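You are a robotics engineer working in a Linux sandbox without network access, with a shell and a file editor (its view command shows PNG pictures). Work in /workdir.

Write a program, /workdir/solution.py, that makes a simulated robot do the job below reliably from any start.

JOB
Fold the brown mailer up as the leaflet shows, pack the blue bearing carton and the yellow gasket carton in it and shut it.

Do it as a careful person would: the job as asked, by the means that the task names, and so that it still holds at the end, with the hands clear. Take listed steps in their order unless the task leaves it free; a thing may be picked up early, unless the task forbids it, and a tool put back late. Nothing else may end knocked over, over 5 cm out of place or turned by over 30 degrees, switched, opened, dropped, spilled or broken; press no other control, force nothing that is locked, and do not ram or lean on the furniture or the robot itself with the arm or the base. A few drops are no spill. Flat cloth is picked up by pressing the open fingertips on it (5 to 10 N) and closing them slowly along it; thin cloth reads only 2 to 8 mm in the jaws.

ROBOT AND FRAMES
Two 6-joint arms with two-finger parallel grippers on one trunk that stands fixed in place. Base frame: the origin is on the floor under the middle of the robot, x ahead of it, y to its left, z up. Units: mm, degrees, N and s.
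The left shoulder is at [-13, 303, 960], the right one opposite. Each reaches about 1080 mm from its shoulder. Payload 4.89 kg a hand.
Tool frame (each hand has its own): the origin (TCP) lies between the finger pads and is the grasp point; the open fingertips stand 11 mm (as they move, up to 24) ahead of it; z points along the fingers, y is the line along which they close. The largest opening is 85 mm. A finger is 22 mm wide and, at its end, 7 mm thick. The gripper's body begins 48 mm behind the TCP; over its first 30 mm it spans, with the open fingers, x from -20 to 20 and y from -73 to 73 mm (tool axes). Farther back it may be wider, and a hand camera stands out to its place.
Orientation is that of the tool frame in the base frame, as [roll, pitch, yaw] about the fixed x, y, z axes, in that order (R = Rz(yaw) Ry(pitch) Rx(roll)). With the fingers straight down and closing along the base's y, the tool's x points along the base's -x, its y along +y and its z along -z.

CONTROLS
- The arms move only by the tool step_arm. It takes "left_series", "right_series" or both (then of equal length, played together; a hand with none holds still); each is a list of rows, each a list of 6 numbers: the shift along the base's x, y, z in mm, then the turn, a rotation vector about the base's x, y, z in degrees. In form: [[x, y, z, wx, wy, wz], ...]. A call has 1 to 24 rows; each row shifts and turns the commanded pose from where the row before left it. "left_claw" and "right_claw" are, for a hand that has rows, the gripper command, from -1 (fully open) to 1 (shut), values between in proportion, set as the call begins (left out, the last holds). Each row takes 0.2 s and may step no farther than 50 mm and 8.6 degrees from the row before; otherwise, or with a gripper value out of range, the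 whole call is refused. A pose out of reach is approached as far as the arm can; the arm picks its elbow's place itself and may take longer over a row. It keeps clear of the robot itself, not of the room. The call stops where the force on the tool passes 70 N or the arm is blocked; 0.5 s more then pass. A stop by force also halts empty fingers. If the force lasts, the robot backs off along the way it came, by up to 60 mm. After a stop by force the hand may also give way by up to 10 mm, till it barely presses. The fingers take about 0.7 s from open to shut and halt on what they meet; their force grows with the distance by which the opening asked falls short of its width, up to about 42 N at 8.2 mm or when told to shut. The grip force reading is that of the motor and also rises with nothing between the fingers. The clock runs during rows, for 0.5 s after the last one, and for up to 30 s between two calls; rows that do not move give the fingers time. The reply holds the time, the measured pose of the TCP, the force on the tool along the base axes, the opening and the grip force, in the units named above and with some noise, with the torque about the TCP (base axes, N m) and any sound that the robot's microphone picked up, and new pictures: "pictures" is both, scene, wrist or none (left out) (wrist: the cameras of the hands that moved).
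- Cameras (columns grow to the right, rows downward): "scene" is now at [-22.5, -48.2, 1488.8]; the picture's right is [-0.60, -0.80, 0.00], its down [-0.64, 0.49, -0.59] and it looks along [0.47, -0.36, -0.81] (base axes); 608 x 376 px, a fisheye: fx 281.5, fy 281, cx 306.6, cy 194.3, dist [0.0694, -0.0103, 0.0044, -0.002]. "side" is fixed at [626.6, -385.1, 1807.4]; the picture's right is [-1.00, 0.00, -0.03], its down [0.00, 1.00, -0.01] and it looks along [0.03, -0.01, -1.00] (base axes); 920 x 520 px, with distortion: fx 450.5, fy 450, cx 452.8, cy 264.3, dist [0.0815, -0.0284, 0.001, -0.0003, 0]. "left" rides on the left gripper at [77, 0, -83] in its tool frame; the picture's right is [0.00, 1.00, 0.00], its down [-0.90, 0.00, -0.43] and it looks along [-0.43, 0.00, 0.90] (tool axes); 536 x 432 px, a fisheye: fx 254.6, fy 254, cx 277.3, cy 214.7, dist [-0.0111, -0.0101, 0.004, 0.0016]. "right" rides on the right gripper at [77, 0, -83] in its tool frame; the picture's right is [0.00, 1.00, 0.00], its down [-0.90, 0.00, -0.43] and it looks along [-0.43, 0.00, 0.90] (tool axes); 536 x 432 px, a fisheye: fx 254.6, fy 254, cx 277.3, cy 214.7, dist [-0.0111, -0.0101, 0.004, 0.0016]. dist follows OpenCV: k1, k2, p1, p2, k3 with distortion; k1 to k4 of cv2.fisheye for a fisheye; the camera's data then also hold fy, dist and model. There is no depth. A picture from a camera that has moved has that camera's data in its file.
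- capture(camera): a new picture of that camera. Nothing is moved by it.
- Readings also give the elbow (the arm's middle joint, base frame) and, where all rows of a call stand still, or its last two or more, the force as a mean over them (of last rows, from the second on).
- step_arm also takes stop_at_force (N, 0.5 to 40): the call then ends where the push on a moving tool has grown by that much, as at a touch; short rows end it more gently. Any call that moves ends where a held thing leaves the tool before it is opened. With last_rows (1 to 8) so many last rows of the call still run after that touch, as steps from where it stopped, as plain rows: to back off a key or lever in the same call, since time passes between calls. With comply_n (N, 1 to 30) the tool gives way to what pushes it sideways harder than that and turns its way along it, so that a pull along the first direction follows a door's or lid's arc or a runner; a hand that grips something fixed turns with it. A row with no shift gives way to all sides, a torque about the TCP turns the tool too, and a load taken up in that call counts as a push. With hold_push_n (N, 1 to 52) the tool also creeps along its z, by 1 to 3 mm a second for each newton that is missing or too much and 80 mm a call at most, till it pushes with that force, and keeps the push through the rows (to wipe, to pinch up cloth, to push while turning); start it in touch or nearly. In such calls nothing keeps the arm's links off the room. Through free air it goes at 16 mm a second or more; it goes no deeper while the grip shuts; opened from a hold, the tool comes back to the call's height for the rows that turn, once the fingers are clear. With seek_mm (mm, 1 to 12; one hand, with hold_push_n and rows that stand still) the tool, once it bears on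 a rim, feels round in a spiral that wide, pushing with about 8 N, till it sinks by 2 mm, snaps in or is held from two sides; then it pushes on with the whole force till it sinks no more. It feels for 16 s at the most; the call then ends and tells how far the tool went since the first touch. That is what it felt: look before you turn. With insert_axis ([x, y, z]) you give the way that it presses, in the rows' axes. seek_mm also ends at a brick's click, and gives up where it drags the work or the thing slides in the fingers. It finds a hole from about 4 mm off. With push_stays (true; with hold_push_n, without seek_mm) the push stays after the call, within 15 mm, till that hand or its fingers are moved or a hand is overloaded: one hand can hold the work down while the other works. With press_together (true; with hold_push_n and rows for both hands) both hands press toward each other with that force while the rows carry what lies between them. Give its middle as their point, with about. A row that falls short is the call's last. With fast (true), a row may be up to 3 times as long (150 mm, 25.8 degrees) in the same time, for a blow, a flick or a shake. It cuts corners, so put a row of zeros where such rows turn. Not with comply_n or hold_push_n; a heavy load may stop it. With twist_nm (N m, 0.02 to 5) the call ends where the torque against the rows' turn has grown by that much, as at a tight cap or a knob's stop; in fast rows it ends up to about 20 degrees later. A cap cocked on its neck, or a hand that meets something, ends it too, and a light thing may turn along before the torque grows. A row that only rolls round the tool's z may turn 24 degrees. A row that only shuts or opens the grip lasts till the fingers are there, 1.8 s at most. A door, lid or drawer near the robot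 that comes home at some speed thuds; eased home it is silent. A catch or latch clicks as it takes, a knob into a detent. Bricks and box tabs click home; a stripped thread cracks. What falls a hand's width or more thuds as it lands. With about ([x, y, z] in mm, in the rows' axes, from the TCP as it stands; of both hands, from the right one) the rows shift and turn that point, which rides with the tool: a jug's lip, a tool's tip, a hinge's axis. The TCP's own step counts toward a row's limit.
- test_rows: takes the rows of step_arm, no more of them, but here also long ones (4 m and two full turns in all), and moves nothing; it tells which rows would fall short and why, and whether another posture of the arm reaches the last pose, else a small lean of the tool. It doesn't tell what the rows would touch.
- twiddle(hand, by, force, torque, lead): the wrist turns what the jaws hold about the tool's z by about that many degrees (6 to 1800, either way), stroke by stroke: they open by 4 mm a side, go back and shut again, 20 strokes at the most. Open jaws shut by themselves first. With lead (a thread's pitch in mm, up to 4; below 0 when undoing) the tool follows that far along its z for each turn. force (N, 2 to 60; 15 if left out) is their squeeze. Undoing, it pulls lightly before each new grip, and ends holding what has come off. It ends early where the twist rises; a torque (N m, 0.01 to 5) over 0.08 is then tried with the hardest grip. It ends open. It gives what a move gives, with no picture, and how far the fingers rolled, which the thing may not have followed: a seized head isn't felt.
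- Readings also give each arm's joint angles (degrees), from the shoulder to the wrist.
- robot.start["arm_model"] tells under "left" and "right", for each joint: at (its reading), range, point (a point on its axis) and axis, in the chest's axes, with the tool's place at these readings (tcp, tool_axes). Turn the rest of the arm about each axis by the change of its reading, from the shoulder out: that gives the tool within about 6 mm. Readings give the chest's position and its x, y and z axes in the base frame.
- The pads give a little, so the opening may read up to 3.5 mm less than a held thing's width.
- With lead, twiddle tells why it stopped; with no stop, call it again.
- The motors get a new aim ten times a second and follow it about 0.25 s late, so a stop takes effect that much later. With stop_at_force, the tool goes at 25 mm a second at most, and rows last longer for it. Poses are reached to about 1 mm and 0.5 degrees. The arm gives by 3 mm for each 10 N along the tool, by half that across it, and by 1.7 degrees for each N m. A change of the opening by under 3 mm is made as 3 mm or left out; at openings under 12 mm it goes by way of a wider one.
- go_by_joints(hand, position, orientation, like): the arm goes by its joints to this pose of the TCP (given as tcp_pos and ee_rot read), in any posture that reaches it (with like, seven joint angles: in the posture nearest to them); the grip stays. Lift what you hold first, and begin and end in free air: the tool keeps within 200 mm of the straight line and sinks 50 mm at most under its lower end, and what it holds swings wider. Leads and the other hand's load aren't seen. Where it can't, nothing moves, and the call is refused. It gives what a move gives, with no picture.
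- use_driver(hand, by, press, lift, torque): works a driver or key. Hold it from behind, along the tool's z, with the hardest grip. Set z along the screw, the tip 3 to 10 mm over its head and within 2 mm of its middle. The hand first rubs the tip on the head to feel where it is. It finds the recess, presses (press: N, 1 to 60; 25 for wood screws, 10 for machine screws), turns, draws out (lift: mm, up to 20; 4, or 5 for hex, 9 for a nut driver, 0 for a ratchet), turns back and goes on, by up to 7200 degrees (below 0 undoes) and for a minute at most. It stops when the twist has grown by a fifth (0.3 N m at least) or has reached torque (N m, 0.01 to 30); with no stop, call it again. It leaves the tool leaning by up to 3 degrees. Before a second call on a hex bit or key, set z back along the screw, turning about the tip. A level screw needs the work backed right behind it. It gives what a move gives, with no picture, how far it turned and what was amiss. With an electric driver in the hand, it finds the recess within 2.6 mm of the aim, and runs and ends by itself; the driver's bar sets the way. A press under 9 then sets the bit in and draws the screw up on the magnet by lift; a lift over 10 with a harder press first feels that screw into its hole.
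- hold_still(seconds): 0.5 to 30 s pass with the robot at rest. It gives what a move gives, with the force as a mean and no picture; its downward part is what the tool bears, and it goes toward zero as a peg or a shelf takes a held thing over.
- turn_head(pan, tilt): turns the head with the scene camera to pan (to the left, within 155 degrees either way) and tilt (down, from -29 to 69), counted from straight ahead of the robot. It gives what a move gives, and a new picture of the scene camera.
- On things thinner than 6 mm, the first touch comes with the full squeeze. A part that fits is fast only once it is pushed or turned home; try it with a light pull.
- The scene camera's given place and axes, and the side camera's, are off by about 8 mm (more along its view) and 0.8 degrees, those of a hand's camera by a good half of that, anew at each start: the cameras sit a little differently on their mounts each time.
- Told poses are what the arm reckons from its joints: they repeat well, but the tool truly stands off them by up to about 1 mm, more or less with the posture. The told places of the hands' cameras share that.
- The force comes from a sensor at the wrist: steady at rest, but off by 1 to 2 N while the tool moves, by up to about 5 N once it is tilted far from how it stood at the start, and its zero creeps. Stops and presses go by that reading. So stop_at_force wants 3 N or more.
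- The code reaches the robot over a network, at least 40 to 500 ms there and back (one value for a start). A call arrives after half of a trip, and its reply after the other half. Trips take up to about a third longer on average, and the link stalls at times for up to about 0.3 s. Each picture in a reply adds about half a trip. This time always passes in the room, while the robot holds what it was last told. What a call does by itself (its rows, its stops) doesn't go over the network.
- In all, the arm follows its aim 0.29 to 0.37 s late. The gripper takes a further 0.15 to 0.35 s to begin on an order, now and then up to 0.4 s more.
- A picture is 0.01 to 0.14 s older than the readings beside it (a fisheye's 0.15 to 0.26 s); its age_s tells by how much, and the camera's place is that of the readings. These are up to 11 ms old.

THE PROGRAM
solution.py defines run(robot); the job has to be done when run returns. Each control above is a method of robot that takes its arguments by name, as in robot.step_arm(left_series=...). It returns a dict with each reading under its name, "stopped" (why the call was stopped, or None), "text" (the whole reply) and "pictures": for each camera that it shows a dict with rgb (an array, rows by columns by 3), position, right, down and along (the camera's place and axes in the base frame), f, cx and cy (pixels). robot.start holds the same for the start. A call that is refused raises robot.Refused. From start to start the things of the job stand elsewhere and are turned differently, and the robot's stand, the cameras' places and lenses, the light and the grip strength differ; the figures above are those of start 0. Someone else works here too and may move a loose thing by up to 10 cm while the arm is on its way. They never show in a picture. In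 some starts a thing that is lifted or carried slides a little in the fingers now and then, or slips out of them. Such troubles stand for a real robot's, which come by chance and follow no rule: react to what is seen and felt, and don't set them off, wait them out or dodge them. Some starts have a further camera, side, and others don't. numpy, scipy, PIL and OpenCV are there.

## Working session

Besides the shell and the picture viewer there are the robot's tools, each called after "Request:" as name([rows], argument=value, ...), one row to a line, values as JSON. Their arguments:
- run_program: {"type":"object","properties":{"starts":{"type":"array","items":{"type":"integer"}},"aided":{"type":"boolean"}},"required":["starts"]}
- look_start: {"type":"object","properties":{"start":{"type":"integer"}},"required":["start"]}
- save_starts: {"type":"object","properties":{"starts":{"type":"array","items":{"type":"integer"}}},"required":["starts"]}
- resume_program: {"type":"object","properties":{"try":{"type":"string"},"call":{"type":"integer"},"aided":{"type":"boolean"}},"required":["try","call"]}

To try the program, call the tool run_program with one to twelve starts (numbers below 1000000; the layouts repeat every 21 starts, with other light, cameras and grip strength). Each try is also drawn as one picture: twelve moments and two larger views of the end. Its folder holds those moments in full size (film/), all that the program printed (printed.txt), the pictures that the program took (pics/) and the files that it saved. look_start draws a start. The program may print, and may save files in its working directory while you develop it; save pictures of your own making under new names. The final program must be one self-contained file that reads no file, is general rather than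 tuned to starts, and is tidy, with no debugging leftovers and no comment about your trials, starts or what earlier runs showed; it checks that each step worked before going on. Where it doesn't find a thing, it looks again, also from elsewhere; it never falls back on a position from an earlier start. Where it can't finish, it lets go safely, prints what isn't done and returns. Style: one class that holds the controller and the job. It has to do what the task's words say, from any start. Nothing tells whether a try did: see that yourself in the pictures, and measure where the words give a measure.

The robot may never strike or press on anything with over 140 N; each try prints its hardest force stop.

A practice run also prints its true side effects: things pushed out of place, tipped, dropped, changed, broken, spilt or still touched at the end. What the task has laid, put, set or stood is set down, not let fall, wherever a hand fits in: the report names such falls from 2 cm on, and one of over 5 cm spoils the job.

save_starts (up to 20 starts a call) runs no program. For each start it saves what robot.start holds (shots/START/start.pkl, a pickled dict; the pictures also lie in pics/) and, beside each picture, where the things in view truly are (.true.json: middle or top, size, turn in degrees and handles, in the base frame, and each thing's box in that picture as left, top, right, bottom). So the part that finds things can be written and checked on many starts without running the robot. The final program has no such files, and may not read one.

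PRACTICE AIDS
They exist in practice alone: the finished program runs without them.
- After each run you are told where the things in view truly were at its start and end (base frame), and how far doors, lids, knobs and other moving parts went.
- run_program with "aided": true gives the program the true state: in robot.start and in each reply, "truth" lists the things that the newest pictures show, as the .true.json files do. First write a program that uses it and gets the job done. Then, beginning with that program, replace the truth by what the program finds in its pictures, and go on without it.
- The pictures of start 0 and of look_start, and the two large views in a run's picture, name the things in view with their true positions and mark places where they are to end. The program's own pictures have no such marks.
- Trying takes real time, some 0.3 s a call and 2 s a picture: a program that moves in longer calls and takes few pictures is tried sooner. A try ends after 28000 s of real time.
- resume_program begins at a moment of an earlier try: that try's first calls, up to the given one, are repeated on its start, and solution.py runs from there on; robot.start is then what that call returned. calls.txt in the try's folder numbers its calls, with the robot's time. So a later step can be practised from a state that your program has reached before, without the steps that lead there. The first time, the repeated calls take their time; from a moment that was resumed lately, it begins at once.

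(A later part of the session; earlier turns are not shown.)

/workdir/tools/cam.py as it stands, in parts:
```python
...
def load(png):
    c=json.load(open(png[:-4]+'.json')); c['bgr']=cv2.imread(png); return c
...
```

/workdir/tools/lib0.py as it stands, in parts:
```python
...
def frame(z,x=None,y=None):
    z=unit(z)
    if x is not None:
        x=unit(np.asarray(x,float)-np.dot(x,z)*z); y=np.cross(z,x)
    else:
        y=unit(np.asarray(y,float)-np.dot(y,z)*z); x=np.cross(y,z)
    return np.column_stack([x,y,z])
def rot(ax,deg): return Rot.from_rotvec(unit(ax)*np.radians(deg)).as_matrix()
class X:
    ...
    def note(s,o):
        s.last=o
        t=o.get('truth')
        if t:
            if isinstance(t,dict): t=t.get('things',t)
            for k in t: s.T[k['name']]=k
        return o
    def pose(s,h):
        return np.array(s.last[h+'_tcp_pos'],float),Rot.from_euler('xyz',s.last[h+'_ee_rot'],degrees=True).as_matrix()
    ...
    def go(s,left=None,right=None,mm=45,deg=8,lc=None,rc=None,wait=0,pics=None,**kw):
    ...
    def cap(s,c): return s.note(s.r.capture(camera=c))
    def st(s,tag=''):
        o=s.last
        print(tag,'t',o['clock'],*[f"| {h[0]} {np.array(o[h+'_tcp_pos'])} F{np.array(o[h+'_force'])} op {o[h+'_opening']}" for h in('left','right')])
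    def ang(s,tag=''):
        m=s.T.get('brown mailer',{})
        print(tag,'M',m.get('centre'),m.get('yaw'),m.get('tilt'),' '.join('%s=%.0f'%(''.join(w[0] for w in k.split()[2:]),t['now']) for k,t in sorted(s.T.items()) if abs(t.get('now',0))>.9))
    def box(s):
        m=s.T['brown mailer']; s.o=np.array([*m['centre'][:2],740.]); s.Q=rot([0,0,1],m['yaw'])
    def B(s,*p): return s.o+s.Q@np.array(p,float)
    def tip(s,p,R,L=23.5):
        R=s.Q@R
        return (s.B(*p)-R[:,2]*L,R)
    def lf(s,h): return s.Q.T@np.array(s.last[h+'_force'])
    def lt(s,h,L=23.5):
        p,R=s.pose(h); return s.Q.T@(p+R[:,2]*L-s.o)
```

Request:
resume_program(try="runs/005_start9", call=17, aided=true)

```text
start 9: the program ran to its end; ended at 96 s after 28 calls; force stops 0; side effects: spares box is still touched; picture: runs/007_start9/film.png
truly, at the start (base frame, mm): brown mailer middle [716.0, -250.0, 741.0], turned -119.0 degrees; blue bearing carton middle [879.0, 42.0, 749.0], turned -95.0 degrees; brown mailer inside top [720.0, -252.0, 743.0], turned -119.0 degrees; yellow gasket carton middle [730.0, -572.0, 750.0], turned -115.0 degrees; brown mailer left front ear middle [696.0, -107.0, 741.0], turned to -0.0 degrees (shut 90.0, open 0.0); brown mailer left inner wall middle [810.0, -80.0, 741.0], turned to 0.0 degrees (shut 90.0, open 0.0); brown mailer front wall middle [639.0, -207.0, 741.0], turned to 0.0 degrees (shut 90.0, open 0.0); brown mailer left wall top middle [793.0, -110.0, 741.0], turned to 0.0 degrees (shut 90.0, open 0.0); brown mailer left outer wall middle [777.0, -140.0, 741.0], turned to -0.0 degrees (shut 90.0, open 0.0)
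truly, at the end (base frame, mm): brown mailer middle [699.0, -162.0, 741.0], turned -121.0 degrees; blue bearing carton middle [881.0, 45.0, 749.0], turned -98.0 degrees; brown mailer inside top [703.0, -164.0, 743.0], turned -121.0 degrees; yellow gasket carton middle [730.0, -572.0, 750.0], turned -115.0 degrees; brown mailer right outer wall middle [634.0, -268.0, 741.0], turned to 0.0 degrees (shut 90.0, open 0.0); brown mailer front wall middle [624.0, -116.0, 742.0], turned to 0.2 degrees (shut 90.0, open 0.0); brown mailer right back ear middle [714.0, -305.0, 742.0], turned to 0.0 degrees (shut 90.0, open 0.0); brown mailer left front ear middle [685.0, -18.0, 742.0], turned to 0.0 degrees (shut 90.0, open 0.0); brown mailer back wall middle [775.0, -207.0, 741.0], turned to -0.0 degrees (shut 90.0, open 0.0); brown mailer right wall top middle [616.0, -298.0, 741.0], turned to 0.0 degrees (shut 90.0, open 0.0); brown mailer right front ear middle [566.0, -215.0, 742.0], turned to 0.0 degrees (shut 90.0, open 0.0); brown mailer right inner wall middle [599.0, -328.0, 741.0], turned to -0.0 degrees (shut 90.0, open 0.0); brown mailer right lid wing middle [794.0, -342.0, 742.0], turned to 0.0 degrees (shut 90.0, open 0.0); brown mailer left outer wall middle [764.0, -55.0, 741.0], turned to -0.0 degrees (shut 90.0, open 0.0); brown mailer lid middle [848.0, -252.0, 741.0], turned to 0.0 degrees (shut 90.0, open 0.0); brown mailer left wall top middle [782.0, -25.0, 742.0], turned to 0.0 degrees (shut 90.0, open 0.0)
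truly, parts that move: brown mailer left front ear turns from 90 (shut) to 0 (open) degrees: -0 at the start, -0 to -0 on the way, 0 at the end; brown mailer left inner wall turns from 90 (shut) to 0 (open) degrees: 0 at the start, 0 to 0 on the way, 0 at the end; brown mailer front wall turns from 90 (shut) to 0 (open) degrees: 0 at the start, 0 to 0.2 on the way, 0.2 at the end; brown mailer left wall top turns from 90 (shut) to 0 (open) degrees: 0 at the start, 0 to 0 on the way, 0 at the end; brown mailer left outer wall turns from 90 (shut) to 0 (open) degrees: -0 at the start, -0 to -0 on the way, -0 at the end; brown mailer right inner wall turns from 90 (shut) to 0 (open) degrees: 0 at the start, 0 to 0 on the way, -0 at the end; brown mailer right back ear turns from 90 (shut) to 0 (open) degrees: 0 at the start, 0 to 0 on the way, 0 at the end; brown mailer right lid wing turns from 90 (shut) to 0 (open) degrees: 0 at the start, 0 to 0 on the way, 0 at the end
 t 36.8 | l [ 559.9  300.2 1000. ] F[-0.2  0.3  0.3] op 85.2 | r [ 690.3 -237.8  841.3] F[ 0.4  0.2 -0.3] op 0.0
  STOP stopped in row 4 (right hand): the force on the tool changed by as much as was asked; the 
touch t 39.4 | l [559.9 300.2 999.9] F[0.3 0.3 0.1] op 85.2 | r [ 690.1 -237.9  769.2] F[0.7 0.6 0.5] op 0.0
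press t 40.8 | l [ 559.4  300.3 1000.2] F[0.1 0.2 0. ] op 85.2 | r [ 690.  -238.   768.8] F[-3.7  1.4 17. ] op 0.0
 t 43.7 | l [595.3 -50.9 863.6] F[ 0.5  0.5 -0.1] op 0.0 | r [ 690.1 -238.   768.8] F[-3.3  1.7 16.6] op 0.0
 t 45.5 | l [599.7 -52.9 773.1] F[-0.1  0.1  0.6] op 0.0 | r [ 690.1 -238.   768.8] F[-3.7  1.2 17.9] op 0.0
  STOP stopped in row 5 (left hand): the force on the tool changed by as much as was asked; the c
[ -44.8 -135.8    0.4] [0.1 0.2 1. ]
-135 [ -44.8 -134.8    0.4] [0.  0.  0.3]
-131 [ -45.2 -130.6    0.8] [ 0.3 -0.4  0.3]
-129 [ -45.4 -128.8    0.9] [-0.2 -1.3  0. ]
-127.5 [ -45.4 -126.9    0.8] [-0.6 -1.6  0.3]
-126 [ -45.4 -126.2    1. ] [ 0.  -0.7  0.4]
5 [ -45.4 -125.     5.9] [-0.1 -0.2 -0.1]
 M [699.0, -162.0, 741.0] -121.0 0 
10 [ -45.5 -125.2   10.9] [ 0.1 -0.5  0. ]
 M [699.0, -162.0, 741.0] -121.0 0 
20 [ -45.5 -122.4   19.9] [0.1 0.2 0.1]
 M [699.0, -162.0, 741.0] -121.0 0 
30 [ -45.3 -118.7   23.8] [-0.2 -0.2 -0.1]
 M [699.0, -162.0, 741.0] -121.0 0 
45 [ -45.1 -109.8   23.3] [-0.1 -0.3  0.3]
 M [699.0, -162.0, 741.0] -121.0 0 
-85 [-44.9 -84.6  29.9] [ 0.3 -0.3  0.1]
 M [699.0, -162.0, 741.0] -121.0 0 
-69 [-45.8 -68.4  29.8] [-0.2 -0.4  0.2]
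 M [699.0, -162.0, 741.0] -121.0 0 
-90 [-45.9 -89.1  29.8] [-0.1  0.3  0.4]
 M [699.0, -162.0, 741.0] -121.0 0 
-110 [ -45.2 -109.    29.7] [0.  0.6 0. ]
 M [699.0, -162.0, 741.0] -121.0 0 
-55 [-45.4 -54.   29.4] [0.  0.  0.2]
 M [699.0, -162.0, 741.0] -121.0 0 
-45 [-46.2 -44.2  29.5] [-0.  -0.6  0. ]
 M [699.0, -162.0, 741.0] -121.0 0 
-35 [-46.1 -34.   28.7] [-0.1 -0.3  0.2]
 M [699.0, -162.0, 741.0] -121.0 0 
-110 [ -45.9 -109.3   29.9] [ 0.1  0.  -0.2]
 M [699.0, -162.0, 741.0] -121.0 0 
 M [699.0, -162.0, 741.0] -121.0 0
```

```bash
cd /workdir; cat $(ls -d runs/* | tail -1)/printed.txt | cut -c1-160 | head -32
```

```text
 t 36.8 | l [ 559.9  300.2 1000. ] F[-0.2  0.3  0.3] op 85.2 | r [ 690.3 -237.8  841.3] F[ 0.4  0.2 -0.3] op 0.0
  STOP stopped in row 4 (right hand): the force on the tool changed by as much as was asked; the 
touch t 39.4 | l [559.9 300.2 999.9] F[0.3 0.3 0.1] op 85.2 | r [ 690.1 -237.9  769.2] F[0.7 0.6 0.5] op 0.0
press t 40.8 | l [ 559.4  300.3 1000.2] F[0.1 0.2 0. ] op 85.2 | r [ 690.  -238.   768.8] F[-3.7  1.4 17. ] op 0.0
 t 43.7 | l [595.3 -50.9 863.6] F[ 0.5  0.5 -0.1] op 0.0 | r [ 690.1 -238.   768.8] F[-3.3  1.7 16.6] op 0.0
 t 45.5 | l [599.7 -52.9 773.1] F[-0.1  0.1  0.6] op 0.0 | r [ 690.1 -238.   768.8] F[-3.7  1.2 17.9] op 0.0
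  STOP stopped in row 5 (left hand): the force on the tool changed by as much as was asked; the c
[ -44.8 -135.8    0.4] [0.1 0.2 1. ]
-135 [ -44.8 -134.8    0.4] [0.  0.  0.3]
-131 [ -45.2 -130.6    0.8] [ 0.3 -0.4  0.3]
-129 [ -45.4 -128.8    0.9] [-0.2 -1.3  0. ]
-127.5 [ -45.4 -126.9    0.8] [-0.6 -1.6  0.3]
-126 [ -45.4 -126.2    1. ] [ 0.  -0.7  0.4]
5 [ -45.4 -125.     5.9] [-0.1 -0.2 -0.1]
 M [699.0, -162.0, 741.0] -121.0 0 
10 [ -45.5 -125.2   10.9] [ 0.1 -0.5  0. ]
 M [699.0, -162.0, 741.0] -121.0 0 
20 [ -45.5 -122.4   19.9] [0.1 0.2 0.1]
 M [699.0, -162.0, 741.0] -121.0 0 
30 [ -45.3 -118.7   23.8] [-0.2 -0.2 -0.1]
 M [699.0, -162.0, 741.0] -121.0 0 
45 [ -45.1 -109.8   23.3] [-0.1 -0.3  0.3]
 M [699.0, -162.0, 741.0] -121.0 0 
-85 [-44.9 -84.6  29.9] [ 0.3 -0.3  0.1]
 M [699.0, -162.0, 741.0] -121.0 0 
-69 [-45.8 -68.4  29.8] [-0.2 -0.4  0.2]
 M [699.0, -162.0, 741.0] -121.0 0 
-90 [-45.9 -89.1  29.8] [-0.1  0.3  0.4]
 M [699.0, -162.0, 741.0] -121.0 0 
-110 [ -45.2 -109.    29.7] [0.  0.6 0. ]
 M [699.0, -162.0, 741.0] -121.0 0 
-55 [-45.4 -54.   29.4] [0.  0.  0.2]
```

```bash
cd /workdir; cat > tmp/e.py <<'E'
def run(robot):
    x=X(robot); x.cap('side'); x.box()
    Z=[0,0,1]
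    RH=frame([-.6,-.15,-.78],x=[1,0,0])
    x.go(right=x.tip((-20,45,80),RH),rc=1)
    x.go(right=x.tip((-20,45,18),RH))
    x.go(right=x.tip((-20,45,-5),RH),mm=5,stop_at_force=4)
    x.go(right=(x.cmd['right'][0]+[0,0,-8],None),wait=2); x.st('press')
    RL=frame([0,0,-1],x=[0,-1,0])
    x0=-25
    x.go(left=x.tip((x0,-140,100),RL),lc=1)
    x.go(left=x.tip((x0,-135,10),RL),mm=20)
    x.go(left=x.tip((x0,-135,-5),RL),mm=3,stop_at_force=3); z0=x.lt('left')[2]; print(x.lt('left'),x.lf('left'))
    for y in(-135,-129,-127.5,-126):
        x.go(left=x.tip((x0,y,z0+.6),RL),mm=3,wait=2); print(y,x.lt('left'),x.lf('left'))
    L=58.5
    for a in (5,10,20,30,45):
        t=np.radians(a)
        x.go(left=x.tip((x0,-56.5-L*np.cos(t)-11-1.5*np.sin(t),z0+.6+L*np.sin(t)*min(1,1.3-a/60)),RL),mm=2,wait=2,pics='wrist'); print(a,x.lt('left'),x.lf('left'),end=' '); x.ang()
        if a==10 and x.T['brown mailer front wall']['now']<2: return
    for y in (-85,-69,-110,-55,-45,-35,-110):
        x.go(left=x.tip((x0,y,30),RL),mm=6,wait=2,pics='wrist'); print(y,x.lt('left'),x.lf('left'),end=' '); x.ang()
    robot.hold_still(seconds=10); x.cap('left'); x.ang()
E
cat tools/lib0.py tmp/e.py > solution.py
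```

```text
(no output)
```

Request:
resume_program(try="runs/005_start9", call=17, aided=true)

```text
start 9: the program ran to its end; ended at 59 s after 14 calls; force stops 0; side effects: spares box is still touched; spares box front is still touched; picture: runs/008_start9/film.png
truly, at the start (base frame, mm): brown mailer middle [716.0, -250.0, 741.0], turned -119.0 degrees; blue bearing carton middle [879.0, 42.0, 749.0], turned -95.0 degrees; brown mailer inside top [720.0, -252.0, 743.0], turned -119.0 degrees; yellow gasket carton middle [730.0, -572.0, 750.0], turned -115.0 degrees; brown mailer left front ear middle [696.0, -107.0, 741.0], turned to -0.0 degrees (shut 90.0, open 0.0); brown mailer left inner wall middle [810.0, -80.0, 741.0], turned to 0.0 degrees (shut 90.0, open 0.0); brown mailer front wall middle [639.0, -207.0, 741.0], turned to 0.0 degrees (shut 90.0, open 0.0); brown mailer left wall top middle [793.0, -110.0, 741.0], turned to 0.0 degrees (shut 90.0, open 0.0); brown mailer left outer wall middle [777.0, -140.0, 741.0], turned to -0.0 degrees (shut 90.0, open 0.0)
truly, at the end (base frame, mm): brown mailer middle [699.0, -162.0, 744.0], turned -120.0 degrees; blue bearing carton middle [881.0, 45.0, 749.0], turned -98.0 degrees; brown mailer inside top [703.0, -164.0, 745.0], turned -120.0 degrees; yellow gasket carton middle [730.0, -572.0, 750.0], turned -115.0 degrees; brown mailer back wall middle [775.0, -206.0, 742.0], turned to 2.6 degrees (shut 90.0, open 0.0); brown mailer front wall middle [623.0, -118.0, 749.0], turned to 1.9 degrees (shut 90.0, open 0.0); brown mailer left front ear middle [682.0, -19.0, 749.0], turned to 0.0 degrees (shut 90.0, open 0.0); brown mailer left back ear middle [832.0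, -106.0, 742.0], turned to 0.0 degrees (shut 90.0, open 0.0); brown mailer right back ear middle [717.0, -305.0, 742.0], turned to 0.0 degrees (shut 90.0, open 0.0); brown mailer left outer wall middle [762.0, -54.0, 744.0], turned to 0.0 degrees (shut 90.0, open 0.0); brown mailer lid middle [850.0, -249.0, 741.0], turned to 0.0 degrees (shut 90.0, open 0.0); brown mailer right outer wall middle [637.0, -270.0, 744.0], turned to 0.0 degrees (shut 90.0, open 0.0); brown mailer right front ear middle [567.0, -218.0, 749.0], turned to 0.0 degrees (shut 90.0, open 0.0); brown mailer left wall top middle [779.0, -23.0, 744.0], turned to 0.0 degrees (shut 90.0, open 0.0); brown mailer left lid wing middle [903.0, -158.0, 742.0], turned to 0.0 degrees (shut 90.0, open 0.0); brown mailer right wall top middle [619.0, -300.0, 744.0], turned to 0.0 degrees (shut 90.0, open 0.0)
truly, parts that move: brown mailer left front ear turns from 90 (shut) to 0 (open) degrees: -0 at the start, -0 to -0 on the way, 0 at the end; brown mailer left inner wall turns from 90 (shut) to 0 (open) degrees: 0 at the start, 0 to 0 on the way, 0 at the end; brown mailer front wall turns from 90 (shut) to 0 (open) degrees: 0 at the start, 0 to 1.9 on the way, 1.9 at the end; brown mailer left wall top turns from 90 (shut) to 0 (open) degrees: 0 at the start, 0 to 0 on the way, 0 at the end; brown mailer left outer wall turns from 90 (shut) to 0 (open) degrees: -0 at the start, -0 to -0 on the way, 0 at the end; brown mailer right inner wall turns from 90 (shut) to 0 (open) degrees: 0 at the start, 0 to 0 on the way, 0 at the end; brown mailer right back ear turns from 90 (shut) to 0 (open) degrees: 0 at the start, 0 to 0 on the way, 0 at the end; brown mailer right lid wing turns from 90 (shut) to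 0 (open) degrees: 0 at the start, 0 to 0 on the way, 0 at the end
  STOP stopped in row 4 (right hand): the force on the tool changed by as much as was asked; the 
press t 41.0 | l [ 559.4  300.2 1000.2] F[-0.2 -0.4  0.2] op 85.2 | r [ 740.2 -179.   768. ] F[-3.9  0.7 16.2] op 0.0
  STOP stopped in row 5 (left hand): the force on the tool changed by as much as was asked; the c
[ -24.7 -135.4    0.4] [0.1 0.  1.3]
-135 [ -26.  -134.4    0.5] [0.2 0.2 0.2]
-129 [ -25.8 -129.3    0.4] [ 0.3 -2.9  0.9]
-127.5 [ -25.6 -128.1    0.5] [-0.1 -3.5  1.4]
-126 [ -25.5 -126.     0.4] [-0.5 -3.4  1.3]
5 [ -25.8 -126.1    4.7] [-0.1 -3.1 -0.7]  M [699.0, -162.0, 743.0] -120.0 1 bw=1 fw=1
10 [ -25.9 -125.7   10.5] [ 0.1 -2.7 -1. ]  M [699.0, -162.0, 744.0] -120.0 3 bw=3 fw=2
```

```bash
cd /workdir; cat > tmp/e.py <<'E'
def run(robot):
    x=X(robot); x.cap('side'); x.box()
    Z=[0,0,1]
    RH=frame([-.6,-.15,-.78],x=[1,0,0])
    def hold(p):
        x.go(right=x.tip((*p,18),RH),rc=1)
        x.go(right=x.tip((*p,-5),RH),mm=5,stop_at_force=4)
        x.go(right=(x.cmd['right'][0]+[0,0,-9]+x.Q@[-1.5,0,0],None),wait=2); x.st('press')
    x.go(right=x.tip((-20,10,80),RH),rc=1)
    RL=frame([0,0,-1],x=[0,-1,0])
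    x0=-25; z0=.4
    x.go(left=x.tip((x0,-140,100),RL),lc=1)
    hold((-20,10))
    x.go(left=x.tip((x0,-135,10),RL),mm=20)
    x.go(left=x.tip((x0,-135,1),RL),mm=5)
    L=58.5
    W=[x.tip((x0,-126,z0+.6),RL)]
    for a in (5,10,20,30,45):
        t=np.radians(a)
        W.append(x.tip((x0,-56.5-L*np.cos(t)-11-1.5*np.sin(t),z0+.6+L*np.sin(t)*min(1,1.3-a/70)),RL))
    x.go(left=W[:4],mm=4,pics='wrist'); print(20,x.lt('left'),x.lf('left'),end=' '); x.ang()
    x.go(left=W[4:],mm=4,wait=2,pics='wrist'); print(45,x.lt('left'),x.lf('left'),end=' '); x.ang()
    x.go(left=x.tip((x0,-135,28),RL),mm=6,wait=2,pics='wrist'); print('rel',x.lt('left'),x.lf('left'),end=' '); x.ang()
    x.go(right=x.tip((-20,10,30),RH)); x.go(right=x.tip((65,0,30),RH)); hold((65,0))
    x0=-60
    x.go(left=x.tip((x0,-135,10),RL));x.go(left=x.tip((x0,-115,12),RL),mm=5);
    for y in (-100,-85,-69,-110,-55,-110,-45,-35,-110):
        x.go(left=x.tip((x0,y,28),RL),mm=8,wait=2,pics='wrist'); print(y,x.lt('left'),x.lf('left'),end=' '); x.ang()
    robot.hold_still(seconds=10); x.cap('left'); x.ang()
E
cat tools/lib0.py tmp/e.py > solution.py
```

```text
(no output)
```

Request:
resume_program(try="runs/005_start9", call=17, aided=true)

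```text
start 9: the program ran to its end; ended at 98 s after 29 calls; force stops 0; side effects: spares box is still touched; picture: runs/009_start9/film.png
truly, at the start (base frame, mm): brown mailer middle [716.0, -250.0, 741.0], turned -119.0 degrees; blue bearing carton middle [879.0, 42.0, 749.0], turned -95.0 degrees; brown mailer inside top [720.0, -252.0, 743.0], turned -119.0 degrees; yellow gasket carton middle [730.0, -572.0, 750.0], turned -115.0 degrees; brown mailer left front ear middle [696.0, -107.0, 741.0], turned to -0.0 degrees (shut 90.0, open 0.0); brown mailer left inner wall middle [810.0, -80.0, 741.0], turned to 0.0 degrees (shut 90.0, open 0.0); brown mailer front wall middle [639.0, -207.0, 741.0], turned to 0.0 degrees (shut 90.0, open 0.0); brown mailer left wall top middle [793.0, -110.0, 741.0], turned to 0.0 degrees (shut 90.0, open 0.0); brown mailer left outer wall middle [777.0, -140.0, 741.0], turned to -0.0 degrees (shut 90.0, open 0.0)
truly, at the end (base frame, mm): brown mailer middle [697.0, -160.0, 741.0], turned -120.0 degrees; blue bearing carton middle [881.0, 45.0, 749.0], turned -98.0 degrees; brown mailer inside top [701.0, -162.0, 743.0], turned -120.0 degrees; yellow gasket carton middle [730.0, -572.0, 750.0], turned -115.0 degrees; brown mailer right outer wall middle [635.0, -268.0, 742.0], turned to 0.0 degrees (shut 90.0, open 0.0); brown mailer left front ear middle [679.0, -17.0, 742.0], turned to 0.0 degrees (shut 90.0, open 0.0); brown mailer front wall middle [621.0, -116.0, 742.0], turned to 0.0 degrees (shut 90.0, open 0.0); brown mailer right wall top middle [618.0, -299.0, 742.0], turned to -0.0 degrees (shut 90.0, open 0.0); brown mailer right back ear middle [715.0, -303.0, 742.0], turned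 to 0.0 degrees (shut 90.0, open 0.0); brown mailer right front ear middle [565.0, -217.0, 742.0], turned to 0.0 degrees (shut 90.0, open 0.0); brown mailer right inner wall middle [601.0, -328.0, 742.0], turned to -0.0 degrees (shut 90.0, open 0.0); brown mailer back wall middle [774.0, -204.0, 741.0], turned to 0.0 degrees (shut 90.0, open 0.0); brown mailer left outer wall middle [760.0, -52.0, 741.0], turned to -0.0 degrees (shut 90.0, open 0.0); brown mailer left wall top middle [777.0, -21.0, 742.0], turned to 0.0 degrees (shut 90.0, open 0.0); brown mailer right lid wing middle [796.0, -338.0, 742.0], turned to 0.0 degrees (shut 90.0, open 0.0); brown mailer left inner wall middle [794.0, 8.0, 742.0], turned to 0.0 degrees (shut 90.0, open 0.0)
truly, parts that move: brown mailer left front ear turns from 90 (shut) to 0 (open) degrees: -0 at the start, -0 to -0 on the way, 0 at the end; brown mailer left inner wall turns from 90 (shut) to 0 (open) degrees: 0 at the start, 0 to 0 on the way, 0 at the end; brown mailer front wall turns from 90 (shut) to 0 (open) degrees: 0 at the start, 0 to 0.1 on the way, 0 at the end; brown mailer left wall top turns from 90 (shut) to 0 (open) degrees: 0 at the start, 0 to 0 on the way, 0 at the end; brown mailer left outer wall turns from 90 (shut) to 0 (open) degrees: -0 at the start, -0 to -0 on the way, -0 at the end; brown mailer right inner wall turns from 90 (shut) to 0 (open) degrees: 0 at the start, 0 to 0 on the way, -0 at the end; brown mailer right back ear turns from 90 (shut) to 0 (open) degrees: 0 at the start, 0 to 0 on the way, 0 at the end; brown mailer right lid wing turns from 90 (shut) to 0 (open) degrees: 0 at the start, 0 to 0 on the way, 0 at the end
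  STOP stopped in row 4 (right hand): the force on the tool changed by as much as was asked; the 
press t 44.4 | l [585.6 -67.3 863.2] F[-0.1  0.   0.5] op 0.0 | r [ 709.4 -161.   767.9] F[-5.9 -0.9 18.9] op 0.0
20 [ -24.7 -123.2   20.3] [ 0.1 -0.4  0. ]  M [697.0, -160.0, 741.0] -120.0 0 
45 [ -25.1 -110.7   27.4] [-0.2 -0.2 -0.1]  M [697.0, -160.0, 741.0] -120.0 0 
rel [ -25.  -135.    27.5] [-0.   0.2  0.2]  M [697.0, -160.0, 741.0] -120.0 0 
  STOP stopped in row 4 (right hand): the force on the tool changed by as much as was asked; the 
press t 62.2 | l [590.  -70.2 791. ] F[0.  0.  0.5] op 0.0 | r [ 658.2 -230.3  767.9] F[-5.4 -0.2 21.6] op 0.0
-100 [ -60.  -100.8   27.5] [ 0.3 -0.3  0.3]  M [697.0, -160.0, 741.0] -120.0 0 
-85 [-60.5 -85.7  27.6] [-0.2 -0.4  0.5]  M [697.0, -160.0, 741.0] -120.0 0 
-69 [-60.3 -70.2  27.7] [-0.  -0.4  0.3]  M [697.0, -160.0, 741.0] -120.0 0 
-110 [ -60.1 -110.6   27.6] [-0.1  0.   0. ]  M [697.0, -160.0, 741.0] -120.0 0 
-55 [-60.6 -55.5  27.1] [ 0.3 -0.1  0.4]  M [697.0, -160.0, 741.0] -120.0 0 
-110 [ -60.5 -110.    27.6] [ 0.2  0.3 -0.1]  M [697.0, -160.0, 741.0] -120.0 0 
-45 [-60.5 -45.6  27.6] [ 0.2 -0.5  0.3]  M [697.0, -160.0, 741.0] -120.0 0 
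-35 [-60.2 -35.9  27.3] [ 0.2 -0.2  0.1]  M [697.0, -160.0, 741.0] -120.0 0 
-110 [ -60.3 -109.5   27.5] [-0.   0.1  0.3]  M [697.0, -160.0, 741.0] -120.0 0 
 M [697.0, -160.0, 741.0] -120.0 0
```

```bash
cd /workdir; cat > tools/kin.py <<'E'
import numpy as np, pickle
from scipy.spatial.transform import Rotation as Rot
class Arm:
    def __init__(s,m,chest=(0,0,960)):
        k=[0,1,3,4,5,6]
        s.at=np.array(m['at'])[k]; s.rng=np.array(m['range'])[k]; s.pt=np.array(m['point'])[k]+chest
        s.ax=np.array(m['axis'])[k]; s.ax/=np.linalg.norm(s.ax,axis=1)[:,None]
        s.tcp=np.array(m['tcp'])+chest; s.R=np.array(m['tool_axes']).T
    def fk(s,q):
        R=np.eye(3); t=np.zeros(3); P=[];A=[]
        for i in range(6):
            p=R@s.pt[i]+t; a=R@s.ax[i]; P.append(p); A.append(a)
            th=np.radians(q[i]-s.at[i]); K=np.array([[0,-a[2],a[1]],[a[2],0,-a[0]],[-a[1],a[0],0]])
            W=np.eye(3)+np.sin(th)*K+(1-np.cos(th))*K@K
            R=W@R; t=W@(t-p)+p
        return R@s.tcp+t,R@s.R,np.array(P),np.array(A)
    def ik(s,p,R,q,n=40):
        q=np.array(q,float)
        for _ in range(n):
            t,Q,P,A=s.fk(q)
            e=np.r_[p-t,300*Rot.from_matrix(R@Q.T).as_rotvec()]
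            if np.linalg.norm(e)<.05: break
            J=np.vstack([np.cross(A,t-P).T,300*A.T])
            d=np.degrees(np.linalg.solve(J.T@J+25*np.eye(6),J.T@e)); q+=d*min(1,15/np.abs(d).max())
        return q,np.linalg.norm(e)
def arms(start=0):
    d=pickle.load(open(f'/workdir/shots/{start}/start.pkl','rb'))
    return {h:Arm(d['arm_model'][h]) for h in('left','right')}
E
cat > tmp/g.py <<'E'
import sys; sys.path.insert(0,'tools')
from kin import *
from lib0 import *
A=arms(4)
print(A['left'].fk(A['left'].at)[1], A['right'].fk([-3.9, 35.4, 91.4, 166.9, 87.4, -3.0])[:2])
for h in A:
  for sy in(1,-1):
    q=A[h].at.copy(); print(h,sy)
    for a in (90,60,30,0,30,60,90,120,150):
        H=frame([1,0,0],y=[0,0,sy]); W=rot([0,1,0],a); hp=np.array([670.5,-190,741.5])
        q,e=A[h].ik(hp+W@[-62,0,0],W@H,q,100); print(a,q,round(e,1),A[h].fk(q)[2][3])
E
python3 tmp/g.py
```

```text
[[-1.  0. -0.]
 [ 0.  1. -0.]
 [ 0. -0. -1.]] (array([ 860.3, -329.2,  951.3]), array([[-0.8, -0. ,  0.6],
       [-0. ,  1. ,  0. ],
       [-0.6,  0. , -0.8]]))
left 1
90 [ 36.   62.4  44.1 106.5  90.  -54. ] 0.0 [ 664.3  -28.4 1045.6]
60 [ 43.   54.9  72.5 150.3 109.9 -51.1] 0.0 [537.6 -34.2 965.9]
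30 [ 49.3  66.   77.3 191.7 131.1 -59.8] 0.0 [460.3 -56.9 818.6]
0 [ 52.   91.7  49.7 231.4 142.  -90. ] 0.0 [ 466.5 -111.8  641.4]
30 [ 49.3  66.   77.3 191.7 131.1 -59.8] 0.0 [460.3 -56.9 818.6]
60 [ 43.   54.9  72.5 150.4 109.9 -51.1] 0.0 [537.5 -34.2 965.9]
90 [ 36.   62.4  44.1 106.5  90.  -54. ] 0.0 [ 664.3  -28.4 1045.6]
120 [ 30.5  91.  -14.3  52.7  74.7 -62.3] 56.6 [ 751.1    4.5 1042.9]
150 [ 26.8  95.3 -14.3  30.1  64.2 -73.2] 162.2 [779.8  47.8 982.6]
left -1
90 [ 36.   62.4  44.1 106.5  90.  126. ] 0.0 [ 664.4  -28.4 1045.6]
60 [ 42.9  54.9  72.5 150.3 109.9 128.9] 0.0 [537.6 -34.2 965.9]
30 [ 49.3  66.   77.3 191.7 131.1 120.2] 0.0 [460.3 -56.9 818.7]
0 [ 52.   91.6  49.8 231.4 142.   90. ] 0.0 [ 466.5 -111.8  641.5]
30 [ 49.3  66.   77.3 191.7 131.1 120.2] 0.0 [460.3 -56.9 818.7]
60 [ 42.9  54.9  72.5 150.3 109.9 128.9] 0.0 [537.6 -34.2 965.9]
90 [ 36.   62.4  44.1 106.5  90.  126. ] 0.0 [ 664.4  -28.4 1045.6]
120 [ 30.5  91.  -14.3  52.8  74.7 117.7] 56.5 [ 751.2    4.7 1042.9]
150 [ 26.8  95.3 -14.3  30.3  64.1 106.8] 161.7 [779.9  48.1 982.7]
right 1
90 [  8.8  35.4  96.4 131.8  90.   98.8] 0.0 [ 591.  -330.8 1045.5]
60 [ 11.5  34.5 120.2 184.3  95.7 100. ] 0.0 [ 458.4 -331.8  955.4]
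30 [ 14.8  55.7 125.5 240.3 102.7  97.5] 0.0 [ 390.  -325.9  807.5]
0 [ 16.4  80.7 108.2 278.9 106.4  90. ] 0.0 [ 402.4 -311.9  641.4]
30 [ 14.8  55.7 125.5 240.3 102.7  97.5] 0.0 [ 390.  -325.9  807.5]
60 [ 11.5  34.5 120.2 184.3  95.7 100. ] 0.0 [ 458.4 -331.8  955.4]
90 [  8.8  35.4  96.4 131.8  90.   98.8] 0.0 [ 591.  -330.8 1045.5]
120 [ 7.1 53.2 60.9 84.3 86.5 96.2] 0.0 [ 752.  -326.8 1054.5]
150 [ 6.2 87.3  2.7 30.4 84.6 93.1] 29.9 [ 871.  -325.1  980. ]
right -1
90 [  8.8  35.4  96.4 131.8  90.  -81.2] 0.0 [ 591.1 -330.8 1045.5]
60 [ 11.5  34.5 120.2 184.3  95.7 -80. ] 0.0 [ 458.6 -331.8  955.5]
30 [ 14.8  55.7 125.5 240.3 102.7 -82.5] 0.0 [ 390.  -325.9  807.7]
0 [ 16.4  80.7 108.2 278.9 106.4 -90. ] 0.0 [ 402.4 -311.8  641.5]
30 [ 14.8  55.7 125.5 240.3 102.7 -82.5] 0.0 [ 390.  -325.9  807.6]
60 [ 11.5  34.5 120.2 184.3  95.7 -80. ] 0.0 [ 458.6 -331.8  955.5]
90 [  8.8  35.4  96.4 131.8  90.  -81.2] 0.0 [ 591.1 -330.8 1045.5]
120 [  7.1  53.2  60.9  84.3  86.5 -83.8] 0.0 [ 752.1 -326.8 1054.5]
150 [  6.2  87.3   2.7  30.4  84.6 -86.9] 30.0 [ 871.  -325.1  979.9]
```

```bash
cd /workdir; cat > tmp/e.py <<'E'
def run(robot):
    x=X(robot); x.cap('side'); x.box()
    hp=x.B(-25,-56.5,1.5); H=frame([1,0,0],y=[0,0,1])
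    def P(a,r=62,up=0):
        W=rot([0,1,0],a); return (hp+W@[-r,0,up],W@H)
    x.go(right=P(45,130),rc=0)
    x.go(right=P(12,110,-20)); x.st()
    x.go(right=P(12,60,-10),mm=10); x.st()
    x.go(rc=1,wait=5,pics='wrist'); x.st(); x.ang()
    a0=12
    def rep(t):
        p,R=x.pose('right'); F=np.array(x.last['right_force']); M=np.array(x.last['right_wrist_torque'])+np.cross(p-hp,F)/1000
        print(t,F,'M %.2f'%M[1],x.last['right_opening'],end=''); x.ang()
    for a in (30,60,90,110,130):
        x.go(right=[P(b,60) for b in np.linspace(a0,a,7)[1:]],wait=3,pics='wrist'); rep('held %d'%a)
        x.go(rc=-1,wait=5,pics='wrist'); rep('   free')
        if a in(90,130):
            robot.hold_still(seconds=10); x.cap('right'); rep('   10s')
        if a<130: x.go(rc=1,wait=6)
        a0=a
    x.go(right=P(130,130),pics='wrist'); rep('end')
E
cat tools/lib0.py tmp/e.py > solution.py
```

```text
(no output)
```

Request:
resume_program(try="runs/004_start4", call=21, aided=true)

```text
start 4: the program crashed; ended at 90 s after 15 calls; force stops 0; side effects: none; picture: runs/010_start4/film.png
truly, at the start (base frame, mm): brown mailer middle [789.0, -264.0, 741.0], turned -86.0 degrees; blue bearing carton middle [809.0, 65.0, 749.0], turned 123.0 degrees; brown mailer inside top [793.0, -263.0, 743.0], turned -86.0 degrees; yellow gasket carton middle [760.0, -614.0, 750.0], turned 70.0 degrees; brown mailer left inner wall middle [777.0, -70.0, 741.0], turned to 0.0 degrees (shut 90.0, open 0.0); brown mailer left front ear middle [695.0, -154.0, 741.0], turned to -0.0 degrees (shut 90.0, open 0.0); brown mailer left wall top middle [779.0, -104.0, 741.0], turned to 0.0 degrees (shut 90.0, open 0.0); brown mailer left outer wall middle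 [781.0, -139.0, 741.0], turned to -0.0 degrees (shut 90.0, open 0.0); brown mailer right front ear middle [710.0, -384.0, 741.0], turned to -0.0 degrees (shut 90.0, open 0.0); brown mailer front wall middle [701.0, -269.0, 741.0], turned to 0.0 degrees (shut 90.0, open 0.0); brown mailer left back ear middle [868.0, -143.0, 741.0], turned to 0.0 degrees (shut 90.0, open 0.0); brown mailer right inner wall middle [801.0, -457.0, 741.0], turned to 0.0 degrees (shut 90.0, open 0.0); brown mailer right wall top middle [799.0, -423.0, 741.0], turned to 0.0 degrees (shut 90.0, open 0.0); brown mailer right outer wall middle [797.0, -388.0, 741.0], turned to -0.0 degrees (shut 90.0, open 0.0)
truly, at the end (base frame, mm): brown mailer middle [760.0, -216.0, 742.0], turned -91.0 degrees; blue bearing carton middle [809.0, 65.0, 749.0], turned 123.0 degrees; brown mailer inside top [764.0, -216.0, 743.0], turned -91.0 degrees; yellow gasket carton middle [760.0, -614.0, 750.0], turned 70.0 degrees; brown mailer front wall middle [675.0, -214.0, 754.0], turned to 24.2 degrees (shut 90.0, open 0.0); brown mailer left front ear middle [677.0, -99.0, 754.0], turned to 0.0 degrees (shut 90.0, open 0.0); brown mailer right front ear middle [674.0, -329.0, 754.0], turned to 0.0 degrees (shut 90.0, open 0.0); brown mailer left outer wall middle [761.0, -91.0, 742.0], turned to 0.0 degrees (shut 90.0, open 0.0); brown mailer left wall top middle [762.0, -56.0, 742.0], turned to -0.0 degrees (shut 90.0, open 0.0); brown mailer right outer wall middle [758.0, -341.0, 742.0], turned to 0.0 degrees (shut 90.0, open 0.0); brown mailer back wall middle [848.0, -217.0, 741.0], turned to -0.0 degrees (shut 90.0, open 0.0); brown mailer left inner wall middle [762.0, -22.0, 742.0], turned to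 -0.0 degrees (shut 90.0, open 0.0); brown mailer left back ear middle [848.0, -102.0, 742.0], turned to 0.0 degrees (shut 90.0, open 0.0); brown mailer right wall top middle [757.0, -376.0, 742.0], turned to -0.0 degrees (shut 90.0, open 0.0); brown mailer right back ear middle [845.0, -332.0, 742.0], turned to 0.0 degrees (shut 90.0, open 0.0); brown mailer right inner wall middle [757.0, -410.0, 742.0], turned to -0.0 degrees (shut 90.0, open 0.0)
truly, parts that move: brown mailer left inner wall turns from 90 (shut) to 0 (open) degrees: 0 at the start, 0 to 0 on the way, -0 at the end; brown mailer left front ear turns from 90 (shut) to 0 (open) degrees: -0 at the start, -0 to -0 on the way, 0 at the end; brown mailer left wall top turns from 90 (shut) to 0 (open) degrees: 0 at the start, 0 to 0 on the way, -0 at the end; brown mailer left outer wall turns from 90 (shut) to 0 (open) degrees: -0 at the start, -0 to -0 on the way, 0 at the end; brown mailer right front ear turns from 90 (shut) to 0 (open) degrees: -0 at the start, -0 to -0 on the way, 0 at the end; brown mailer front wall turns from 90 (shut) to 0 (open) degrees: 0 at the start, 0 to 48.9 on the way, 24.2 at the end; brown mailer left back ear turns from 90 (shut) to 0 (open) degrees: 0 at the start, 0 to 0 on the way, 0 at the end; brown mailer right inner wall turns from 90 (shut) to 0 (open) degrees: 0 at the start, 0 to 0 on the way, -0 at the end
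 t 47.4 | l [ 560.3  300.  1000.1] F[ 0.   0.1 -0.4] op 85.1 | r [ 558.9 -188.6  746.2] F[ 0.9 -0.9 -3.8] op 42.2
 t 49.5 | l [ 560.3  299.9 1000. ] F[-0.2 -0.1 -0.5] op 85.1 | r [ 609.5 -189.5  745.4] F[ 0.1 -1.3 -4.1] op 42.2
 t 52.3 | l [ 560.1  299.9 1000.1] F[-0.1  0.1 -0.7] op 85.1 | r [ 609.9 -189.6  748.4] F[ 2.8 -2.6  4.7] op 5.0
 M [728.0, -215.0, 741.0] -90.0 0 fw=6
held 30 [ 1.4 -1.5 -2.7] M -0.85 3.3 M [729.0, -215.0, 743.0] -90.0 1 bw=1 fw=27
   free [ 0.8 -1.  -3.1] M -0.49 85.1 M [732.0, -215.0, 742.0] -90.0 0 fw=11
held 60 [ 0.5 -0.5  2.4] M -0.49 5.3 M [741.0, -215.0, 741.0] -91.0 0 fw=49
   free [ 0.1 -0.3 -2.6] M -0.26 85.1 M [760.0, -216.0, 742.0] -91.0 0 fw=24
held 90 [-0.4  0.3 -0.4] M -0.07 0.0 M [760.0, -216.0, 742.0] -91.0 0 fw=24
   free [-0.6  0.6 -0.4] M -0.14 84.8 M [760.0, -216.0, 742.0] -91.0 0 fw=24
Traceback (most recent call last):
  File "solution.py", line 90, in run
    robot.hold_still(seconds=10); x.cap('right'); rep('   10s')
                                                  ~~~^^^^^^^^^^
  File "solution.py", line 84, in rep
    p,R=x.pose('right'); F=np.array(x.last['right_force']); M=np.array(x.last['right_wrist_torque'])+np.cross(p-hp,F)/1000
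        ~~~~~~^^^^^^^^^
  File "solution.py", line 27, in pose
    return np.array(s.last[h+'_tcp_pos'],float),Rot.from_euler('xyz',s.last[h+'_ee_rot'],degrees=True).as_matrix()
                    ~~~~~~^^^^^^^^^^^^^^
KeyError: 'right_tcp_pos'
```

```bash
cd /workdir; python3 - <<'E'
s=open('tools/lib0.py').read()
s=s.replace("        s.last=o\n","        if 'left_tcp_pos' in o: s.last=o\n")
open('tools/lib0.py','w').write(s)
E
cat > tmp/e.py <<'E'
def run(robot):
    x=X(robot); x.cap('side'); x.box()
    hp=x.B(-25,-56.5,1.5); H=frame([1,0,0],y=[0,0,1])
    def P(a,r=62,up=0):
        W=rot([0,1,0],a); return (hp+W@[-r,0,up],W@H)
    x.go(right=P(45,130),rc=0.3)
    x.go(right=P(12,110,-20))
    x.go(right=P(12,60,-10),mm=10)
    x.go(rc=1,wait=5)
    a0=12
    def rep(t):
        p,R=x.pose('right'); F=np.array(x.last['right_force']); M=np.array(x.last['right_wrist_torque'])+np.cross(p-hp,F)/1000
        print(t,F,'M %.2f'%M[1],x.last['right_opening'],end=''); x.ang()
    for a in (95,125,150):
        x.go(right=[P(b,60 if a0==12 else 45) for b in np.linspace(a0,a,12)[1:]],wait=3,pics='wrist'); rep('held %d'%a)
        x.go(rc=-1,wait=5,pics='wrist'); rep('   free')
        x.go(right=P(a-20,120),pics='wrist'); rep('   away')
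        robot.hold_still(seconds=10); x.cap('right'); rep('   10s')
        if a==150: break
        x.box(); hp=x.B(-25,-56.5,1.5); a0=x.T['brown mailer front wall']['now']
        x.go(right=P(a0,120),rc=.4); x.go(right=P(a0,45),mm=15); x.go(rc=1,wait=4)
E
cat tools/lib0.py tmp/e.py > solution.py
```

```text
(no output)
```

Request:
resume_program(try="runs/004_start4", call=21, aided=true)

```text
start 4: the program ran to its end; ended at 126 s after 26 calls; force stops 0; side effects: none; picture: runs/011_start4/film.png
truly, at the start (base frame, mm): brown mailer middle [789.0, -264.0, 741.0], turned -86.0 degrees; blue bearing carton middle [809.0, 65.0, 749.0], turned 123.0 degrees; brown mailer inside top [793.0, -263.0, 743.0], turned -86.0 degrees; yellow gasket carton middle [760.0, -614.0, 750.0], turned 70.0 degrees; brown mailer left inner wall middle [777.0, -70.0, 741.0], turned to 0.0 degrees (shut 90.0, open 0.0); brown mailer left front ear middle [695.0, -154.0, 741.0], turned to -0.0 degrees (shut 90.0, open 0.0); brown mailer left wall top middle [779.0, -104.0, 741.0], turned to 0.0 degrees (shut 90.0, open 0.0); brown mailer left outer wall middle [781.0, -139.0, 741.0], turned to -0.0 degrees (shut 90.0, open 0.0); brown mailer right front ear middle [710.0, -384.0, 741.0], turned to -0.0 degrees (shut 90.0, open 0.0); brown mailer front wall middle [701.0, -269.0, 741.0], turned to 0.0 degrees (shut 90.0, open 0.0); brown mailer left back ear middle [868.0, -143.0, 741.0], turned to 0.0 degrees (shut 90.0, open 0.0); brown mailer right inner wall middle [801.0, -457.0, 741.0], turned to 0.0 degrees (shut 90.0, open 0.0); brown mailer right wall top middle [799.0, -423.0, 741.0], turned to 0.0 degrees (shut 90.0, open 0.0); brown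 mailer right outer wall middle [797.0, -388.0, 741.0], turned to -0.0 degrees (shut 90.0, open 0.0)
truly, at the end (base frame, mm): brown mailer middle [820.0, -213.0, 742.0], turned -91.0 degrees; blue bearing carton middle [809.0, 65.0, 749.0], turned 123.0 degrees; brown mailer inside top [824.0, -213.0, 743.0], turned -91.0 degrees; yellow gasket carton middle [760.0, -614.0, 750.0], turned 70.0 degrees; brown mailer front wall middle [753.0, -212.0, 771.0], turned to 69.9 degrees (shut 90.0, open 0.0); brown mailer left front ear middle [755.0, -97.0, 770.0], turned to 0.0 degrees (shut 90.0, open 0.0); brown mailer back wall middle [908.0, -214.0, 742.0], turned to -0.0 degrees (shut 90.0, open 0.0); brown mailer left outer wall middle [822.0, -88.0, 742.0], turned to 0.0 degrees (shut 90.0, open 0.0); brown mailer left back ear middle [908.0, -99.0, 742.0], turned to 0.2 degrees (shut 90.0, open 0.0); brown mailer left wall top middle [822.0, -53.0, 742.0], turned to -0.0 degrees (shut 90.0, open 0.0); brown mailer right front ear middle [752.0, -327.0, 770.0], turned to 0.0 degrees (shut 90.0, open 0.0); brown mailer right outer wall middle [819.0, -338.0, 742.0], turned to 0.0 degrees (shut 90.0, open 0.0); brown mailer right back ear middle [905.0, -329.0, 742.0], turned to 0.1 degrees (shut 90.0, open 0.0); brown mailer left inner wall middle [822.0, -19.0, 742.0], turned to 0.0 degrees (shut 90.0, open 0.0); brown mailer lid middle [995.0, -215.0, 742.0], turned to 0.0 degrees (shut 90.0, open 0.0); brown mailer right wall top middle [818.0, -373.0, 742.0], turned to -0.0 degrees (shut 90.0, open 0.0)
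truly, parts that move: brown mailer left inner wall turns from 90 (shut) to 0 (open) degrees: 0 at the start, 0 to 0 on the way, 0 at the end; brown mailer left front ear turns from 90 (shut) to 0 (open) degrees: -0 at the start, -0 to -0 on the way, 0 at the end; brown mailer left wall top turns from 90 (shut) to 0 (open) degrees: 0 at the start, 0 to 0 on the way, -0 at the end; brown mailer left outer wall turns from 90 (shut) to 0 (open) degrees: -0 at the start, -0 to 0.2 on the way, 0 at the end; brown mailer right front ear turns from 90 (shut) to 0 (open) degrees: -0 at the start, -0 to -0 on the way, 0 at the end; brown mailer front wall turns from 90 (shut) to 0 (open) degrees: 0 at the start, 0 to 128.1 on the way, 69.9 at the end; brown mailer left back ear turns from 90 (shut) to 0 (open) degrees: 0 at the start, 0 to 0.2 on the way, 0.2 at the end; brown mailer right inner wall turns from 90 (shut) to 0 (open) degrees: 0 at the start, 0 to 0 on the way, 0 at the end
held 95 [-0.1  0.8  3.3] M -0.32 2.6 M [728.0, -214.0, 741.0] -90.0 0 fw=94
   free [ 0.3  0.6 -0.3] M 0.08 85.1 M [774.0, -214.0, 742.0] -90.0 0 fw=48
   away [ 0.6 -0.1 -1.3] M 0.06 85.1 M [774.0, -214.0, 742.0] -90.0 0 fw=48
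   10s [ 0.6 -0.1 -1.3] M 0.06 85.1 M [774.0, -214.0, 742.0] -90.0 0 fw=48
held 125 [0.6 0.6 3.8] M -0.35 2.6 M [774.0, -214.0, 742.0] -90.0 0 fw=125
   free [-0.2  1.4  1.5] M -0.20 85.1 M [809.0, -214.0, 742.0] -92.0 0 fw=65
   away [0.3 0.8 0.2] M 0.06 84.8 M [809.0, -214.0, 742.0] -92.0 0 fw=65
   10s [0.3 0.8 0.2] M 0.06 84.8 M [809.0, -214.0, 742.0] -92.0 0 fw=65
held 150 [-0.8  1.4  3.5] M -0.43 2.6 M [809.0, -213.0, 742.0] -90.0 0 fw=128
   free [-0.5  1.6  4. ] M -0.30 86.1 M [820.0, -213.0, 741.0] -91.0 0 fw=73
   away [0.2 1.3 0.7] M -0.02 85.1 M [820.0, -213.0, 742.0] -91.0 0 fw=70
   10s [0.2 1.3 0.7] M -0.02 85.1 M [820.0, -213.0, 742.0] -91.0 0 fw=70
```

```bash
cd /workdir; cat > tmp/e.py <<'E'
def run(robot):
    x=X(robot); x.cap('side'); x.box()
    hp=x.B(-25,-56.5,1.5); H=frame([1,0,0],y=[0,0,1])
    def P(a,r=62,up=0):
        W=rot([0,1,0],a); return (hp+W@[-r,0,up],W@H)
    x.go(right=P(45,130),rc=0.3)
    x.go(right=P(12,110,-20))
    x.go(right=P(12,60,-10),mm=10)
    x.go(rc=1,wait=5)
    def rep(t):
        p,R=x.pose('right'); F=np.array(x.last['right_force']); M=np.array(x.last['right_wrist_torque'])+np.cross(p-hp,F)/1000
        print(t,F,'M %.2f'%M[1],end=''); x.ang()
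    def arc(a,b,**k): x.go(right=[P(c,60) for c in np.linspace(a,b,int(abs(a-b)/7)+2)[1:]],**k)
    def free(a):
        x.go(rc=.3,wait=4); arc(a,a*.6); x.go(right=P(a*.6,110),pics='wrist'); rep('   free')
        nonlocal hp
        x.box(); hp=x.B(-25,-56.5,1.5); a0=x.T['brown mailer front wall']['now']
        x.go(right=P(a0,110)); x.go(right=P(a0,60),mm=15); x.go(rc=1,wait=4); return a0
    arc(12,95,wait=3); rep('held')
    for t in (2,4,8,16): x.note(robot.hold_still(seconds=t)); rep('  %d'%t)
    a=free(95)
    for i in range(4): arc(a,95); arc(95,a)
    arc(a,95,wait=2); rep('held')
    a=free(95)
    arc(a,125,wait=2); rep('held'); x.note(robot.hold_still(seconds=10)); rep('10')
    a=free(125)
E
cat tools/lib0.py tmp/e.py > solution.py
```

```text
(no output)
```

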